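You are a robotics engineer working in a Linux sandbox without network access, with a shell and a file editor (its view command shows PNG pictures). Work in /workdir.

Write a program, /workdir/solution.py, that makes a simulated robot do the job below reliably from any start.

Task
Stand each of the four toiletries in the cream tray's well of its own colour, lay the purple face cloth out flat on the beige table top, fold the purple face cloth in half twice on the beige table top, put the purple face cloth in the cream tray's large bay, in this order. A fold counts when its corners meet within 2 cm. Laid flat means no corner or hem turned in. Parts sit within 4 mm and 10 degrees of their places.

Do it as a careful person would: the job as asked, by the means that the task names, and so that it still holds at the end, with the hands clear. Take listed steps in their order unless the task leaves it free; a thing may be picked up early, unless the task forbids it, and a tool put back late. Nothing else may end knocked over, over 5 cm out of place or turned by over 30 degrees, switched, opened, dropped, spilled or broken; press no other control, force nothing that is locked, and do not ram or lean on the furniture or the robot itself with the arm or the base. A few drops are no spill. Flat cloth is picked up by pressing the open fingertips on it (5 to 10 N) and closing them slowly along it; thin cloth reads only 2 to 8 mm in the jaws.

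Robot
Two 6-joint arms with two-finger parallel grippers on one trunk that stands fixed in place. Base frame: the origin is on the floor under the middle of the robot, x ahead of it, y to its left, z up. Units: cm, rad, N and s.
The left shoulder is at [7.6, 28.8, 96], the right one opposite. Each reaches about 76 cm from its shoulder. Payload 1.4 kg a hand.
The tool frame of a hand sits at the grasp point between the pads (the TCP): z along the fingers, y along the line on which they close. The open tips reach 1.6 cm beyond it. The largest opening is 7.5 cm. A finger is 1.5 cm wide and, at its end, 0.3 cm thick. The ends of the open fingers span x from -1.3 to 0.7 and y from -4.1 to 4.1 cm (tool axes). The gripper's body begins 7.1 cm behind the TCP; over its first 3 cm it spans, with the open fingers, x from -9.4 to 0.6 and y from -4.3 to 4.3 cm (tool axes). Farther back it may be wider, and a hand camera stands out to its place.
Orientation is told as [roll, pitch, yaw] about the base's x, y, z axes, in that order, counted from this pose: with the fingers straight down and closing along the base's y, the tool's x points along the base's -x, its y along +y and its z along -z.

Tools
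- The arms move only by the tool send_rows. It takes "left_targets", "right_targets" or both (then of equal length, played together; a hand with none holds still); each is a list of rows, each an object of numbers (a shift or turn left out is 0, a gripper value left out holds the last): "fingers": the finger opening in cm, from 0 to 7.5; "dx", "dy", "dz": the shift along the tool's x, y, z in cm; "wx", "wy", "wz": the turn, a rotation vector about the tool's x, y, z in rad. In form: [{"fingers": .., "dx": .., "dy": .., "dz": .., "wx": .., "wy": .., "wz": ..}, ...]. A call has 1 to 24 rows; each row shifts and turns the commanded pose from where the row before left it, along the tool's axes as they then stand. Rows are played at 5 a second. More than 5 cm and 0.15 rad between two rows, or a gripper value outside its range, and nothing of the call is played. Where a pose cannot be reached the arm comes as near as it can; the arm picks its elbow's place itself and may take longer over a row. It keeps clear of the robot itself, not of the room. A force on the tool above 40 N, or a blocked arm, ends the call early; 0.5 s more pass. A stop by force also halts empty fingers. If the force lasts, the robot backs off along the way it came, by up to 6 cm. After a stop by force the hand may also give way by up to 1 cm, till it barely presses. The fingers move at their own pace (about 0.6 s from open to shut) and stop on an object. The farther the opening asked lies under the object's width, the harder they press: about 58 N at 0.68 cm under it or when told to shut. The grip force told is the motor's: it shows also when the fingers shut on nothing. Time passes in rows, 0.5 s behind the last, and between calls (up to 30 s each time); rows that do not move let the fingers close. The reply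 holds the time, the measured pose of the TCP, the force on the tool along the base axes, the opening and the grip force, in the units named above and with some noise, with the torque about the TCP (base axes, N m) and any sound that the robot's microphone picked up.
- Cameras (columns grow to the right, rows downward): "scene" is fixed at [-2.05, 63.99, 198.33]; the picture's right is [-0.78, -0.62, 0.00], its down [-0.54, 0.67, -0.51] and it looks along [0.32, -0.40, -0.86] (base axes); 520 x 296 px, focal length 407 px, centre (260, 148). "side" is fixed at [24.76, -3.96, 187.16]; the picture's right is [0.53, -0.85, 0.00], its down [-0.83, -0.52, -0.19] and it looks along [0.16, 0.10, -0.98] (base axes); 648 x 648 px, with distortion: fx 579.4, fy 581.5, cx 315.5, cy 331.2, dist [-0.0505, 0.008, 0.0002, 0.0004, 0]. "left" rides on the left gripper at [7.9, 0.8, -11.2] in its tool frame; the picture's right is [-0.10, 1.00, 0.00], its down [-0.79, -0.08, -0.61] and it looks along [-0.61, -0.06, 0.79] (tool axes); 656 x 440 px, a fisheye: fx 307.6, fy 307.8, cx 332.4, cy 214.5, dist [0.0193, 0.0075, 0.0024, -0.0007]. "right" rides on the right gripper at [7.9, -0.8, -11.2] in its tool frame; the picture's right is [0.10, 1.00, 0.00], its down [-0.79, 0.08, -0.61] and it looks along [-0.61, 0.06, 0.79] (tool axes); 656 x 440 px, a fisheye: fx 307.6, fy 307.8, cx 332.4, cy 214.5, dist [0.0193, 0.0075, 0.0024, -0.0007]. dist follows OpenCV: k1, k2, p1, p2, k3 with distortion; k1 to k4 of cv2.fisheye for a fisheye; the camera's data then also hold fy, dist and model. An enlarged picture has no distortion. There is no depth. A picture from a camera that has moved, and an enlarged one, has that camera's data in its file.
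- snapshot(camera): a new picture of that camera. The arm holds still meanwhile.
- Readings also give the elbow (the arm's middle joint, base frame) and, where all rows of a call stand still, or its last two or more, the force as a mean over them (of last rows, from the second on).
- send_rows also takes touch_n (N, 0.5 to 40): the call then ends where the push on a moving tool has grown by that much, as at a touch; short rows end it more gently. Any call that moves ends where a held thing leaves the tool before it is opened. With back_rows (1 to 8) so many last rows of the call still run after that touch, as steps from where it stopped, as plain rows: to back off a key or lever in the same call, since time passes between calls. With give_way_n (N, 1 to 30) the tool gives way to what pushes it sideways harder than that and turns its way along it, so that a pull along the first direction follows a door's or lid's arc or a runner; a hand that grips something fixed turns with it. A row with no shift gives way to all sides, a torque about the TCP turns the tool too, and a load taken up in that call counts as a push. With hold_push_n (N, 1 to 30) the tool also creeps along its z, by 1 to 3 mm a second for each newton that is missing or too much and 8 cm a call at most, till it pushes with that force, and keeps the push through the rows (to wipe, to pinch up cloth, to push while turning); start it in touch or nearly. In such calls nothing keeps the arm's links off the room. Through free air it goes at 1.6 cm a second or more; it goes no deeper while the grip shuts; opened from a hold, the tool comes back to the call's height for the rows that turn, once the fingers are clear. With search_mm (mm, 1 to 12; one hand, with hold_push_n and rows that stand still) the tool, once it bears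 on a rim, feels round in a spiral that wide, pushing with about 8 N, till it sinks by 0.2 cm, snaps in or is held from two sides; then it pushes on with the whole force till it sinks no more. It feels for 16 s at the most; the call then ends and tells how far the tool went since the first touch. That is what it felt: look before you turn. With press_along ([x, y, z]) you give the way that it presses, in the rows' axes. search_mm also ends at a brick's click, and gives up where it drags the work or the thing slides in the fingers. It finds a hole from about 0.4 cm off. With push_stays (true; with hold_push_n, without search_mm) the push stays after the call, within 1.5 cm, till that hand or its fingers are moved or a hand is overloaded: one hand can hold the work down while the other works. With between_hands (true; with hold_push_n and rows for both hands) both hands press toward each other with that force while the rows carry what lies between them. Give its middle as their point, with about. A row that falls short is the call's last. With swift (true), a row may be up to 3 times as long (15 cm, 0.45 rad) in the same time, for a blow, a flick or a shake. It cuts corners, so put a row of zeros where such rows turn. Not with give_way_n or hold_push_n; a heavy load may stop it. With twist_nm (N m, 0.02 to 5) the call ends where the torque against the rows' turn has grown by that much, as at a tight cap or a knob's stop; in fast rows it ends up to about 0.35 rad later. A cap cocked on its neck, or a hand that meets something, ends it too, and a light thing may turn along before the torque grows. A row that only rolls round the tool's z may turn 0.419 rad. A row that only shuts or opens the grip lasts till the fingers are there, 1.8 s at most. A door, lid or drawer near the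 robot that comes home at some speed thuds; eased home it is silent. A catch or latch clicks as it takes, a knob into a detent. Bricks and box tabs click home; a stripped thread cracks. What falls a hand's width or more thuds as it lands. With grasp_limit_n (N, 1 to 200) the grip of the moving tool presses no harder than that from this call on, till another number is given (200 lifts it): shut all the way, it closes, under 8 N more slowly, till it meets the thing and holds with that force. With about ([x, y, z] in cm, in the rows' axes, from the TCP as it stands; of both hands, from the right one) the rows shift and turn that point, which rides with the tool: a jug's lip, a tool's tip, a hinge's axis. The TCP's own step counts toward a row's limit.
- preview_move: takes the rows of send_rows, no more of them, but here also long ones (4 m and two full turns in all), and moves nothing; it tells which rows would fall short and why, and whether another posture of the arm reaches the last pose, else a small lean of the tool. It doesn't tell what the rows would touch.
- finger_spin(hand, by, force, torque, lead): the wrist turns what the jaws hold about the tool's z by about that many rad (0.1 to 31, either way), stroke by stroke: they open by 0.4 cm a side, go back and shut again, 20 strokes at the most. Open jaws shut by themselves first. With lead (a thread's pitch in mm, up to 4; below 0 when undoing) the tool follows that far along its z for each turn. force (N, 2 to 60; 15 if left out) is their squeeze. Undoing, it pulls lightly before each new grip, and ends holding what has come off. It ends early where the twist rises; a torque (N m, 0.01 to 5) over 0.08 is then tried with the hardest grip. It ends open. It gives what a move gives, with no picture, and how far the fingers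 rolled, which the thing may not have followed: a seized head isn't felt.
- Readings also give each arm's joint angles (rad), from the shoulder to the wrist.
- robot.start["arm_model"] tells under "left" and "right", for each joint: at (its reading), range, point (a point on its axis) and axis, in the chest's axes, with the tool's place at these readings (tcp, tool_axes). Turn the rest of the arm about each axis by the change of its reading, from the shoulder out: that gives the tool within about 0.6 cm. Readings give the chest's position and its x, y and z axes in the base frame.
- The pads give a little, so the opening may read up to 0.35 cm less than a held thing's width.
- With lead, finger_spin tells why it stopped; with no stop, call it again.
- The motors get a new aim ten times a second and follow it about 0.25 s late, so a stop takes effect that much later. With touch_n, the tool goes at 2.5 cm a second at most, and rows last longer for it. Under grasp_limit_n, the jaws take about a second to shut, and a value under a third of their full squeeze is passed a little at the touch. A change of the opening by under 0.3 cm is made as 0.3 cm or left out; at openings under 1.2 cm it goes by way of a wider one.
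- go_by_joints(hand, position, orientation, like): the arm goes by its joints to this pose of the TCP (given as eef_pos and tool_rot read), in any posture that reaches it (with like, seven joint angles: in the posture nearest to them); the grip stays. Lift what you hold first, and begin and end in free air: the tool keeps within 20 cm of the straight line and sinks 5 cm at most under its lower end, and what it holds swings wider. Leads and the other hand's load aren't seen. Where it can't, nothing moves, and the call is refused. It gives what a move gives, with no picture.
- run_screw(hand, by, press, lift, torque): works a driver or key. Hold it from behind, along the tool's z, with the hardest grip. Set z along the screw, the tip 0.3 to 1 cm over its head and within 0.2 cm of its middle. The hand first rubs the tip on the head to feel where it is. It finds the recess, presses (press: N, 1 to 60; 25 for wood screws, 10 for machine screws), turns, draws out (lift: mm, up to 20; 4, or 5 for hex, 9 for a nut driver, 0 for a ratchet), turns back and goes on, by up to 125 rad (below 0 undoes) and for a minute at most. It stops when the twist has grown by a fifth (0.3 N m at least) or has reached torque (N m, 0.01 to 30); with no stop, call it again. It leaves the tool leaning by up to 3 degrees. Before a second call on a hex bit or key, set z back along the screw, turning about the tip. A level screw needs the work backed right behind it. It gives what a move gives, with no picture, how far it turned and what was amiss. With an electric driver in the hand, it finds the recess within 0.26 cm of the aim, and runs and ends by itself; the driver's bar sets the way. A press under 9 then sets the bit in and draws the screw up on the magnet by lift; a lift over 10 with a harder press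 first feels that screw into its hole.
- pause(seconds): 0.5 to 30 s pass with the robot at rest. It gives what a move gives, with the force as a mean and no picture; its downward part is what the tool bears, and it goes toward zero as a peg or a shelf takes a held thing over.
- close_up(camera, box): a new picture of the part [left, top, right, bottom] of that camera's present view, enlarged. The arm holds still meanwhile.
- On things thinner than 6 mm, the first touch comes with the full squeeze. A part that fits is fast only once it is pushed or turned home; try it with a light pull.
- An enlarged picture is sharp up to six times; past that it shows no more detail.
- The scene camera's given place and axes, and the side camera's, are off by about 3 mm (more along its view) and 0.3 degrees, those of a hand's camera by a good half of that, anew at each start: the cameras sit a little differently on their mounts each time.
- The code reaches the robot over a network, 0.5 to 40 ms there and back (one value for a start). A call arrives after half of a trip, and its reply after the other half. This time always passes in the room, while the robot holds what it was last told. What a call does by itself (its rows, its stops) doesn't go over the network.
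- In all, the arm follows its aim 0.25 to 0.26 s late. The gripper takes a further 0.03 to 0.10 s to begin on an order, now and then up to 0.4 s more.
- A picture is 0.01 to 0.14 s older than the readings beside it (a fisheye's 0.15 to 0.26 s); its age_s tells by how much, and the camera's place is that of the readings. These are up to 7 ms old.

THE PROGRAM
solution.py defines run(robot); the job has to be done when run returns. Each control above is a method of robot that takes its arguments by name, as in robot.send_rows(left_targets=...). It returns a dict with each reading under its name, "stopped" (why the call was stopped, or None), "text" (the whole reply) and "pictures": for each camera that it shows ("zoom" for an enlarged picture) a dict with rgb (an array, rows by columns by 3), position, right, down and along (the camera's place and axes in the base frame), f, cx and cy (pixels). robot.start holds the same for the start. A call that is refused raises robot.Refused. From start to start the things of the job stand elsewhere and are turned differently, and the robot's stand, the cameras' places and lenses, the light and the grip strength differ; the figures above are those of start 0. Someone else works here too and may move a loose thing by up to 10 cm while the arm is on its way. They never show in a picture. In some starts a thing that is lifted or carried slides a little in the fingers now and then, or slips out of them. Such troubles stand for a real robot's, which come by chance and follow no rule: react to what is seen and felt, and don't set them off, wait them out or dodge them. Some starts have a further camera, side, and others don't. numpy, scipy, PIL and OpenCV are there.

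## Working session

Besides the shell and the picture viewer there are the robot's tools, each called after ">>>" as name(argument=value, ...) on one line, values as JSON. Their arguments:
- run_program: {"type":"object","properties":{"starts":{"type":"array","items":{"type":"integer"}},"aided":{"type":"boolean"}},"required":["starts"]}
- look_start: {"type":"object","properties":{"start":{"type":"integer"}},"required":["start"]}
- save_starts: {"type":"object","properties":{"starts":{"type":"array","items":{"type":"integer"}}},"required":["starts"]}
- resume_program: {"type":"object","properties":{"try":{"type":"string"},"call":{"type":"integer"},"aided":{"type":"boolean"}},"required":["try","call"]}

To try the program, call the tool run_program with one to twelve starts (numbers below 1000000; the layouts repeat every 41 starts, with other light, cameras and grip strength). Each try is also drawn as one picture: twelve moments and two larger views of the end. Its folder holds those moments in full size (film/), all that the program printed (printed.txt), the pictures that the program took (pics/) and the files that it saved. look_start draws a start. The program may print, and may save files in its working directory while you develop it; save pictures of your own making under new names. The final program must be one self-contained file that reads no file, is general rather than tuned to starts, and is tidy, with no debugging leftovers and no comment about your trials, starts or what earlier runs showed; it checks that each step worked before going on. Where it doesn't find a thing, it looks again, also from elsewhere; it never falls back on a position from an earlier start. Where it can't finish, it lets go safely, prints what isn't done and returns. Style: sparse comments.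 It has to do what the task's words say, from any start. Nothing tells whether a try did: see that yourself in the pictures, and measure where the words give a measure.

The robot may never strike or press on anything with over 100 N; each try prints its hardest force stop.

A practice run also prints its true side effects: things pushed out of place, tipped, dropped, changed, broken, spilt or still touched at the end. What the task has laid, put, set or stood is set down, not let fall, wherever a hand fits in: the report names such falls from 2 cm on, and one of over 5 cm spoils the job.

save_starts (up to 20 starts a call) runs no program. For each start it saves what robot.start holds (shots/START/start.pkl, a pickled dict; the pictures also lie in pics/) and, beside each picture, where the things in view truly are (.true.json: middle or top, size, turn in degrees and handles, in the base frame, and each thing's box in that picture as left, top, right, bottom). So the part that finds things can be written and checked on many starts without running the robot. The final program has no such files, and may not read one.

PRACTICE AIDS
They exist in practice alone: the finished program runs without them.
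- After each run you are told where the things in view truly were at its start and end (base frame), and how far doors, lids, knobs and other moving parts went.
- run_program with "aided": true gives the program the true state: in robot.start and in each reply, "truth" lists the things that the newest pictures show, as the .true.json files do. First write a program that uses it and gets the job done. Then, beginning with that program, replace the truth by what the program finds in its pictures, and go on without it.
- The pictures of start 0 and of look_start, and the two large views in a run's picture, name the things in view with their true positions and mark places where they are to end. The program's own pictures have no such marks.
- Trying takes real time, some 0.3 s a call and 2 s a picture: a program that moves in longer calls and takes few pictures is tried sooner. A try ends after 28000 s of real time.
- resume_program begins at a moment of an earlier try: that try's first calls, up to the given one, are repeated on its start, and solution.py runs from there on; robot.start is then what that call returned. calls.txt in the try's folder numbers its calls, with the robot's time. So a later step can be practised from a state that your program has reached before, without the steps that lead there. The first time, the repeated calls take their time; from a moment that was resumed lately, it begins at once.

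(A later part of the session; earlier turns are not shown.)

```bash
cd /workdir && ls -la . src dev && wc -l src/*.py
```

```text
.:
total 176
drwxr-xr-x 11 agent agent   4096 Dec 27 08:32 .
drwxr-xr-x 22 root  root    4096 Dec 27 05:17 ..
drwxr-xr-x  2 agent agent   4096 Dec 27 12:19 __pycache__
drwxr-xr-x  2 agent agent   4096 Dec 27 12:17 dev
-rwxr-xr-x  1 agent agent    134 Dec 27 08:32 mk.sh
drwxr-xr-x  4 agent agent   4096 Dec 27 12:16 old
drwxr-xr-x  2 agent agent   4096 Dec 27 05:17 pics
drwxr-xr-x 60 agent agent   4096 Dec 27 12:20 runs
drwxr-xr-x 62 agent agent   4096 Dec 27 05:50 shots
-rw-r--r--  1 agent agent 121879 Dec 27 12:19 solution.py
drwxr-xr-x  2 agent agent   4096 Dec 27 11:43 src
drwxr-xr-x  3 agent agent   4096 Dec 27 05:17 start0
drwxr-xr-x  2 agent agent   4096 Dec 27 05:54 view

dev:
total 3420
drwxr-xr-x  2 agent agent    4096 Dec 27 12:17 .
drwxr-xr-x 11 agent agent    4096 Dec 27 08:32 ..
-rw-r--r--  1 agent agent    1733 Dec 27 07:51 bot.py
-rw-r--r--  1 agent agent    2000 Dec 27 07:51 cal.py
-rw-r--r--  1 agent agent 1025357 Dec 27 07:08 calib0.pkl
-rw-r--r--  1 agent agent    2080 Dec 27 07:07 calib0.py
-rw-r--r--  1 agent agent    1850 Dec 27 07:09 calib1.py
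-rw-r--r--  1 agent agent    1085 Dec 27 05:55 cam0.py
-rwxr-xr-x  1 agent agent     246 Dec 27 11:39 ev.sh
-rw-r--r--  1 agent agent    2925 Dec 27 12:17 fake.py
-rw-r--r--  1 agent agent    3146 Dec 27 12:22 fakecloth.py
-rw-r--r--  1 agent agent    1431 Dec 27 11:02 finds.py
-rw-r--r--  1 agent agent 2214608 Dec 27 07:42 glob0.pkl
-rw-r--r--  1 agent agent    1364 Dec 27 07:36 glob0.py
-rw-r--r--  1 agent agent    2988 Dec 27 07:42 glob1.py
-rw-r--r--  1 agent agent    2661 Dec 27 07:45 glob2.py
-rw-r--r--  1 agent agent    3205 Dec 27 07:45 glob3.py
-rw-r--r--  1 agent agent     721 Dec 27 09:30 held.py
-rw-r--r--  1 agent agent    2078 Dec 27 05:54 kin0.py
-rwxr-xr-x  1 agent agent     177 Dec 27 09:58 last.sh
-rw-r--r--  1 agent agent   12910 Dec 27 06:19 layouts.pkl
-rw-r--r--  1 agent agent    2537 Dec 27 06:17 layouts.py
-rw-r--r--  1 agent agent    2978 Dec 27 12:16 lib.py
-rw-r--r--  1 agent agent     761 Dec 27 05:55 maps.py
-rw-r--r--  1 agent agent     731 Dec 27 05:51 mont.py
-rw-r--r--  1 agent agent    2075 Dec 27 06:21 place.py
-rw-r--r--  1 agent agent     939 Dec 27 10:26 plot.py
-rw-r--r--  1 agent agent    1429 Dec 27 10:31 post.py
-rw-r--r--  1 agent agent    1119 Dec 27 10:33 post2.py
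-rw-r--r--  1 agent agent    1696 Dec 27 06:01 ringfit.py
-rw-r--r--  1 agent agent     886 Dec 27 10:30 seefit.py
-rw-r--r--  1 agent agent    1091 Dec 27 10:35 shape.py
-rw-r--r--  1 agent agent     707 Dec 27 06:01 sheet.py
-rw-r--r--  1 agent agent    2912 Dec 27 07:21 sift0.py
-rw-r--r--  1 agent agent     952 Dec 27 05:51 summ.py
-rw-r--r--  1 agent agent     474 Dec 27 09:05 t.py
-rw-r--r--  1 agent agent    1874 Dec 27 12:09 t0.py
-rw-r--r--  1 agent agent    2396 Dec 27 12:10 t1.py
-rw-r--r--  1 agent agent     507 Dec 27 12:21 t2.py
-rw-r--r--  1 agent agent    3850 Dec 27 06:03 trayfit.py
-rw-r--r--  1 agent agent   79379 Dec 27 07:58 views.pkl
-rw-r--r--  1 agent agent     390 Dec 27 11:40 vs.py
-rw-r--r--  1 agent agent     474 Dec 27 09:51 zoom.py

src:
total 172
drwxr-xr-x  2 agent agent  4096 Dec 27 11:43 .
drwxr-xr-x 11 agent agent  4096 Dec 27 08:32 ..
-rw-r--r--  1 agent agent  5324 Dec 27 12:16 a_geo.py
-rw-r--r--  1 agent agent  7176 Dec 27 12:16 b_view.py
-rw-r--r--  1 agent agent 19288 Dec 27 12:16 c_world.py
-rw-r--r--  1 agent agent  6916 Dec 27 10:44 d_find.py
-rw-r--r--  1 agent agent  9185 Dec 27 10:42 e_arm.py
-rw-r--r--  1 agent agent  8094 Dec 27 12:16 f_bot.py
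-rw-r--r--  1 agent agent 17336 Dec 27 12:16 g_toiletries.py
-rw-r--r--  1 agent agent  6084 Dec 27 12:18 h_outline.py
-rw-r--r--  1 agent agent 11510 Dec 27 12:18 i_hands.py
-rw-r--r--  1 agent agent  7421 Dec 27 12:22 j_cloth.py
-rw-r--r--  1 agent agent  8317 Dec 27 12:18 k_fold.py
-rw-r--r--  1 agent agent  7528 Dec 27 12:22 l_job.py
-rw-r--r--  1 agent agent  8015 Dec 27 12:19 x_trace.py
-rw-r--r--  1 agent agent   748 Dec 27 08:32 y_bottles.py
-rw-r--r--  1 agent agent  1252 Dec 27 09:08 y_flat.py
-rw-r--r--  1 agent agent  6304 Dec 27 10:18 y_fold.py
-rw-r--r--  1 agent agent   658 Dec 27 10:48 y_full.py
-rw-r--r--  1 agent agent   629 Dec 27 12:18 y_lab.py
   165 src/a_geo.py
   146 src/b_view.py
   370 src/c_world.py
   125 src/d_find.py
   181 src/e_arm.py
   159 src/f_bot.py
   336 src/g_toiletries.py
   112 src/h_outline.py
   206 src/i_hands.py
   119 src/j_cloth.py
   133 src/k_fold.py
   162 src/l_job.py
   146 src/x_trace.py
    24 src/y_bottles.py
    39 src/y_flat.py
   124 src/y_fold.py
    17 src/y_full.py
    13 src/y_lab.py
  2577 total
```

```bash
cd /workdir && cat src/k_fold.py src/l_job.py
```

```text
def near_and_far(corners):
    """A rectangle's corners as [[near left, near right], [far left, far right]]."""
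    pairs = corners[np.argsort(corners[:, 0])].reshape(2, 2, 2)
    return np.array([pair[np.argsort(-pair[:, 1])] for pair in pairs])


class Folder:
    """Folds the flat cloth toward the robot, then sideways, and carries it to the bay."""
    # layers: the radius of the fold, its distance from the lower hem when the hems meet, the fingertips' last height
    FOLDS = {1: (1.0, 14.7, 76.0), 2: (1.9, 15.4, 76.8)}
    SHORT, GRIP = 6.0, 4.5

    def __init__(self, hands):
        self.hands, self.bot, self.world = hands, hands.bot, hands.world

    def arc(self, starts, ends, stops, rest=1):
        """Carries pinched cloth, {arm: (xy, yaw)}, along an arch given as (share of the way, height)."""
        self.hands.carry({arm: [self.hands.carrying(arm, lifted(xy + t * (ends[arm] - xy), z), yaw) for t, z in stops]
                          for arm, (xy, yaw) in starts.items()}, rest=rest)

    def lay_over(self, ends, corners, way, layers):
        """Carries the held hem over to `ends` in an arch, and comes again till the fold lies midway.
        `corners` gives each hand a corner of the lower hem and the way along that hem."""
        radius, goal, low = self.FOLDS[layers]
        starts = {arm: (arm.tip[:2], facing(arm.pose[1])) for arm in ends}
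        arch = [(0.05, 77.2), (0.2, 81.5), (0.4, 85), (0.55, 85), (0.7, 83), (0.85, 79.8), (0.95, low + 1.1), (1, low)]
        for attempt in range(4):
            self.arc(starts, ends, arch, rest=2)
            lengths = {arm: lower_length(self.bot.look(arm), *corners[arm][:1], way, corners[arm][1], radius) for arm in ends}
            excess = {arm: 0.0 if length is None else length - goal for arm, length in lengths.items()}
            trace('lower', self.bot, lengths, {arm: (arm.tip[:2] - corners[arm][0]) @ way for arm in ends})
            if max(map(abs, excess.values())) < 0.25:
                break
            ends = {arm: end - np.clip(2 * excess[arm], -3, 3) * way for arm, end in ends.items()}
            arch = [(0.85, 81), (0.6, 84.5), (0.35, 84), (0.55, 85)] if min(excess.values()) < -0.25 else [(0.85, 80)]
            arch += [(0.7, 83), (0.85, 79.8), (0.95, low + 1.1), (1, low)][2 * (len(arch) == 1):]

    def first_fold_grips(self, outline):
        """The far corners with a hand each, {arm: (corner, tool axes)}; None if the cloth lies unhandily."""
        near, far = near_and_far(outline.box()[0])
        ahead, grips = unit((far - near).sum(0)), {}
        for arm, start, end, side in zip(self.bot.arms, far, near, (1, -1)):
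            corner = outline.nearest(start, 2.0)
            if corner is None or abs(bearing(ahead)) > 0.4:
                return None
            cost, R = self.hands.pinch_axes(arm, corner.at + 1.6 * corner.inward, bearing(ahead) - side * np.pi / 4)
            last = self.hands.reaching(arm, lifted(end + 2.5 * ahead - 1.3 * side * left_of(ahead), 76), facing(R))
            if not np.isfinite(cost) or last is None or arm.room(*last, self.hands.OPEN) < 0.1:
                return None
            grips[arm] = corner, R
        return grips if self.second_fold_plans(np.r_[near, (near + far) / 2]) else None

    def first_fold(self, outline, grips):
        bot, hands = self.bot, self.hands
        near, far = near_and_far(outline.box()[0])
        ahead = unit((far - near).sum(0))
        hands.pinch(grips, 1.6)
        corners = {arm: (corner, -side * left_of(ahead)) for arm, corner, side in zip(bot.arms, near, (1, -1))}
        self.lay_over({arm: corner + self.SHORT * ahead + 1.2 * along for arm, (corner, along) in corners.items()}, corners, ahead, 1)
        hands.release(bot.arms)
        return near

    def second_fold_plans(self, corners):
        """(cost, arm, middle of the hem to lift, way to the other hem, that hem's corners, tool axes), the best first."""
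        hands, plans = self.hands, []
        ends = near_and_far(corners).transpose(1, 0, 2)
        pin, opening, rolls, _ = hands.SCOOPS[2]
        for arm, (start, end) in itertools.product(self.bot.arms, (ends, ends[::-1])):
            edge, way = start[0] + self.GRIP * unit(start[1] - start[0]), unit((end - start).sum(0))
            for cost, R in hands.edge_axes(arm, [(edge + (pin - opening / 2) * way, way)], opening, rolls[0]):
                last = hands.reaching(arm, lifted(end.mean(0) - way, 76.8), facing(R))
                if last and math.cos(facing(R)) > 0 and arm.room(*last, 6.0) > 0.2:
                    stowing = self.stow_plans(np.r_[end, ((start + end) / 2)[::-1]], end[0])
                    plans.append((cost + math.acos(min(-last[1][2, 2], 1)) + (0.5 * stowing[0][0] if stowing else 3), arm, edge, way, end, R))
        return sorted(plans, key=lambda plan: plan[0])

    def second_fold(self, plan):
        bot, hands = self.bot, self.hands
        _, arm, edge, way, end, R = plan
        bot.make_way(arm, edge, end[0])
        hands.scoop(arm, edge, way, R, 2)
        along = unit(end[1] - end[0])
        self.lay_over({arm: end[0] + self.GRIP * along - 5 * way}, {arm: (end[0], along)}, -way, 2)
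        hands.slip_out(arm, 3 * way, 6.0)
        return end[:1]

    def stow_plans(self, corners, open_corner):
        """(cost, arm, place on a hem, inward, tool axes, where the fingertips end, inward there), the best first."""
        hands, kit, plans = self.hands, self.world.pose('kit'), []
        pin, opening, rolls, _ = hands.SCOOPS[4]
        k, centre, bay = norm(corners - open_corner).argmin(), corners.mean(0), placed(kit, [BAY_X, 0])
        for arm, j in itertools.product(self.bot.arms, (k - 1, (k + 1) % 4)):
            if norm(bay - arm.kin.base) > 66:
                continue
            along = unit(corners[j] - corners[k])
            edge = corners[k] + 6.5 * along
            inward = left_of(along) * np.sign(left_of(along) @ (centre - edge))
            aside = (centre - edge) @ left_of(inward)
            for cost, R in hands.edge_axes(arm, [(edge + (pin - opening / 2) * inward, inward)], opening, rolls[0]):
                for quarter in range(4):
                    body = toward(kit[2] + quarter * np.pi / 2)
                    yaw, end = facing(R) + bearing(body) - bearing(inward), bay - 2.8 * body - aside * left_of(body)
                    if abs(wrap(yaw - arm.heading(end))) > 1.8:
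                        continue
                    poses = [hands.reaching(arm, lifted(end + s * body, z), yaw) for s, z in ((-2.5, 76), (2, 78), (8, 89), (8, 99))]
                    gap = min(arm.room(*pose, wide) if pose else -1 for pose, wide in zip(poses, (6.5, 1, 1, 1)))
                    if gap > 0.2:
                        slant = math.acos(min(-poses[0][1][2, 2], 1))
                        plans.append((cost + slant + 0.5 / (min(gap, 2) + 0.3) + 0.5 * (quarter % 2 == 0), arm, edge, inward, R, end, body))
        return sorted(plans, key=lambda plan: plan[0])

    def stow(self, plan):
        bot, hands = self.bot, self.hands
        _, arm, edge, inward, R, end, body = plan
        bot.make_way(arm, edge, end)
        hands.scoop(arm, edge, inward, R, 4)
        start, yaw = arm.tip[:2], facing(R)
        hands.carry({arm: [hands.carrying(arm, lifted(start + s * inward, z), yaw) for s, z in ((1, 78), (3, 83), (5, 90), (6, 99))]})
        start, over, kit = start + 6 * inward, end + 8 * body, self.world.pose('kit')
        first, last = wrap(yaw - arm.heading(start)), wrap(yaw + bearing(body) - bearing(inward) - arm.heading(over))
        stops = [(start + t * (over - start), first + t * (last - first)) for t in np.linspace(0, 1, 7)[1:]]
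        hands.carry({arm: [hands.carrying(arm, lifted(xy, 99), arm.heading(xy) + turned) for xy, turned in stops]}, 3.0, 2)
        yaw = arm.heading(over) + last
        bot.look(arm)
        moved = self.world.pose('kit')
        end, turned = placed(moved, within(kit, end)), wrap(moved[2] - kit[2])
        body = toward(bearing(body) + turned)
        hands.carry({arm: [hands.carrying(arm, lifted(end + s * body, z), yaw + turned)
                           for s, z in ((8, 97), (8, 89), (6, 84), (3, 79.5), (1, 77), (0, 76.3))]}, 2.0, 1)
        trace('laid', bot, {arm: end})
        hands.slip_out(arm, -2.5 * body, 6.5)


class RedTray:
    """Slides the emptied red tray out of the cloth's way, and back."""

    def __init__(self, hands):
        self.hands, self.bot, self.world = hands, hands.bot, hands.world
        self.home, self.slides = None, 0

    def make_room(self, outline):
        """Slides the tray toward the table's edge or along it, if the cloth's place gains by that; tells whether it did."""
        world = self.world
        if 'red' not in world.known or self.slides > 5:
            return False
        pose = world.pose('red')
        self.home = pose if self.home is None else self.home
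        score, square = best_place(self.bot, pose)[0], pose[2] - wrap(pose[2], np.pi / 2)
        limit = min(world.pose('table')[1] - TABLE_SIZE[1] / 2 + 4.8, pose[1])
        goals = [[pose[0], y, square] for y in np.linspace(pose[1], limit, 6)[1:]] + [[x, pose[1], square] for x in (64, 67)]
        gains = [(best_place(self.bot, goal)[0] - score - 0.015 * norm(goal - pose), goal) for goal in np.array(goals)
                 if all(box_distance(within(at, outline.ring), RED_HALF).min() > 0 for at in np.linspace(pose, goal, 8)[1:]) and self.grips(goal)]
        gain, goal = max(gains, key=lambda g: g[0], default=(0, None))
        if gain > 0.45:
            self.slides += 1
            self.slide(goal)
        return gain > 0.45

    def put_back(self):
        """True once the tray is seen where it stood."""
        if self.home is None:
            return True
        self.bot.watch({self.bot.right: self.world.pose('red')[:2]})
        pose = self.world.pose('red')
        if norm(pose[:2] - self.home[:2]) < 2.0 and abs(wrap(pose[2] - self.home[2], np.pi / 2)) < 0.2:
            return True
        self.slide(self.home)
        return False

    def grips(self, goal):
        """(cost, place on the rim, tool axes) for each grip that can slide the tray to `goal`."""
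        world, options = self.world, []
        for outward in circle(4):
            rim = outward * (RED_HALF - 0.25)
            spots = [(placed(at, rim), at[:2] - placed(at, outward)) for at in (world.pose('red'), goal)]
            if min(world.on_table(xy) for xy, _ in spots) > 3:
                options += [(cost + 0.5 * spots[0][1][1], rim, R) for cost, R in self.hands.edge_axes(self.bot.right, spots, 3.0, ignore=['red'])]
        return options

    def slide(self, goal):
        bot, hands, world, arm = self.bot, self.hands, self.world, self.bot.right
        pose = world.pose('red')
        goal = np.r_[goal[:2], pose[2] + wrap(goal[2] - pose[2], np.pi / 2)]
        _, rim, R = min(self.grips(goal), key=lambda option: option[0], default=[None] * 3)
        if rim is None:
            raise Trouble('the red tray cannot be gripped')
        view = hands.hover({arm: (placed(pose, rim), R)})[arm]
        seen = world.pose('red')
        if norm(seen[:2] - pose[:2]) > 2 or abs(seen[2] - pose[2]) > 0.2:
            raise Trouble('the red tray has moved')
        xy = placed(seen, rim)
        bot.play({arm: [by_tip(lifted(xy, z), R) for z in (77.5, 75.5, 74.5)]}, step=2.0, fingers=3.0, rest=1)
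        bot.grip([arm], 0.0)
        trace('rim', bot, arm.opening, arm.tip, xy, view.confirms)
        if not 0.1 < arm.opening < 1.2:
            raise Trouble('the fingers missed the red tray')
        grip, z = within(seen, arm.tip), arm.tip[2] + 0.15
        way = [by_tip(lifted(placed(at, grip), z), turn((at[2] - seen[2]) * UP) @ R) for at in np.linspace(seen, goal, 6)[1:]]
        bot.play({arm: way}, step=1.5, rest=2)
        world.put('red', goal)
        hands.release([arm])
        bot.look(arm)


class Cloth:
    """Takes the cloth from flat over the two folds into the bay, and starts over where a look shows a step has failed."""

    def __init__(self, bot, centre):
        self.bot, self.world, self.hands = bot, bot.world, ClothHands(bot)
        self.flattener, self.folder, self.tray = Flattener(self.hands), Folder(self.hands), RedTray(self.hands)
        self.centre = centre
        self.folds, self.open_corners = 0, np.zeros((0, 2))

    def look(self):
        z = TABLE_Z + 0.3
        outline = None if self.centre is None else self.hands.observe(self.centre, z)
        views = self.bot.scan()
        while outline is None:
            view = next(views, None)
            if view is None:
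                raise Hopeless('the cloth is not found')
            glimpse = Outline([view], view.origin, 60)
            if glimpse.found:
                outline = self.hands.observe(glimpse.centre, z)
        self.centre = outline.centre
        return outline

    @staticmethod
    def folds_shown(outline):
        """How often the cloth is folded in half, if its outline is a clean rectangle of such a size; else None."""
        corners, gaps = outline.box()
        lengths = np.sort(norm(corners - np.roll(corners, 1, 0)))
        whole, half = np.abs(lengths - CLOTH_SIDE) < 1.5, np.abs(lengths - CLOTH_SIDE / 2 - 0.5) < 1.6
        trace('shape', None, lengths, gaps, outline.area / CLOTH_SIDE ** 2)
        if whole.all() and gaps.max() < 0.9 and outline.area > 0.95 * CLOTH_SIDE ** 2:
            return 0
        if half[:2].all() and whole[2:].all() and gaps.max() < 1.6:
            return 1
        return 2 if half.all() and gaps.max() < 1.8 else None

    def in_bay(self, outline):
        local = within(self.world.pose('kit'), outline.centre) - [BAY_X, 0]
        return abs(local[0]) < 5 and abs(local[1]) < 10

    def step(self):
        """Does the next thing; True once the cloth lies folded in the bay."""
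        self.hands.let_go()
        outline = self.look()
        shown, corners = self.folds_shown(outline), outline.box()[0]
        if self.folds == 2 and self.in_bay(outline):
            return True
        if shown == 0:
            grips = self.folder.first_fold_grips(outline)
            if grips:
                self.folds = 1
                self.open_corners = self.folder.first_fold(outline, grips)
                self.centre = (outline.centre + self.open_corners.mean(0)) / 2
                return False
        if shown == 1 and self.folds:
            plans = self.folder.second_fold_plans(corners)
            if plans:
                self.folds = 2
                self.open_corners = self.folder.second_fold(plans[0])
                self.centre = (outline.centre + plans[0][4].mean(0)) / 2
                return False
        if shown == 2 and self.folds == 2:
            plans = self.folder.stow_plans(corners, self.open_corners[0])
            if plans:
                self.folder.stow(plans[0])
                self.centre = placed(self.world.pose('kit'), [BAY_X, 0])
                return False
        if self.tray.make_room(outline):
            return False
        stacked = self.folds == 2 and outline.area < 0.42 * CLOTH_SIDE ** 2
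        if self.folds:
            self.flattener.own_corners, self.folds = self.open_corners, 0
        place = best_place(self.bot, self.world.pose('red') if 'red' in self.world.known else None)[1]
        self.centre = self.flattener.advance(outline, place, stacked)
        return False


def persist(step, tries):
    """Repeats a step till it reports its work done."""
    for _ in range(tries):
        try:
            if step():
                return True
        except (Trouble, ValueError, IndexError, np.linalg.LinAlgError) as trouble:
            trace('trouble', None, trouble)
        except Hopeless as reason:
            print(reason)
            break
    return False
```

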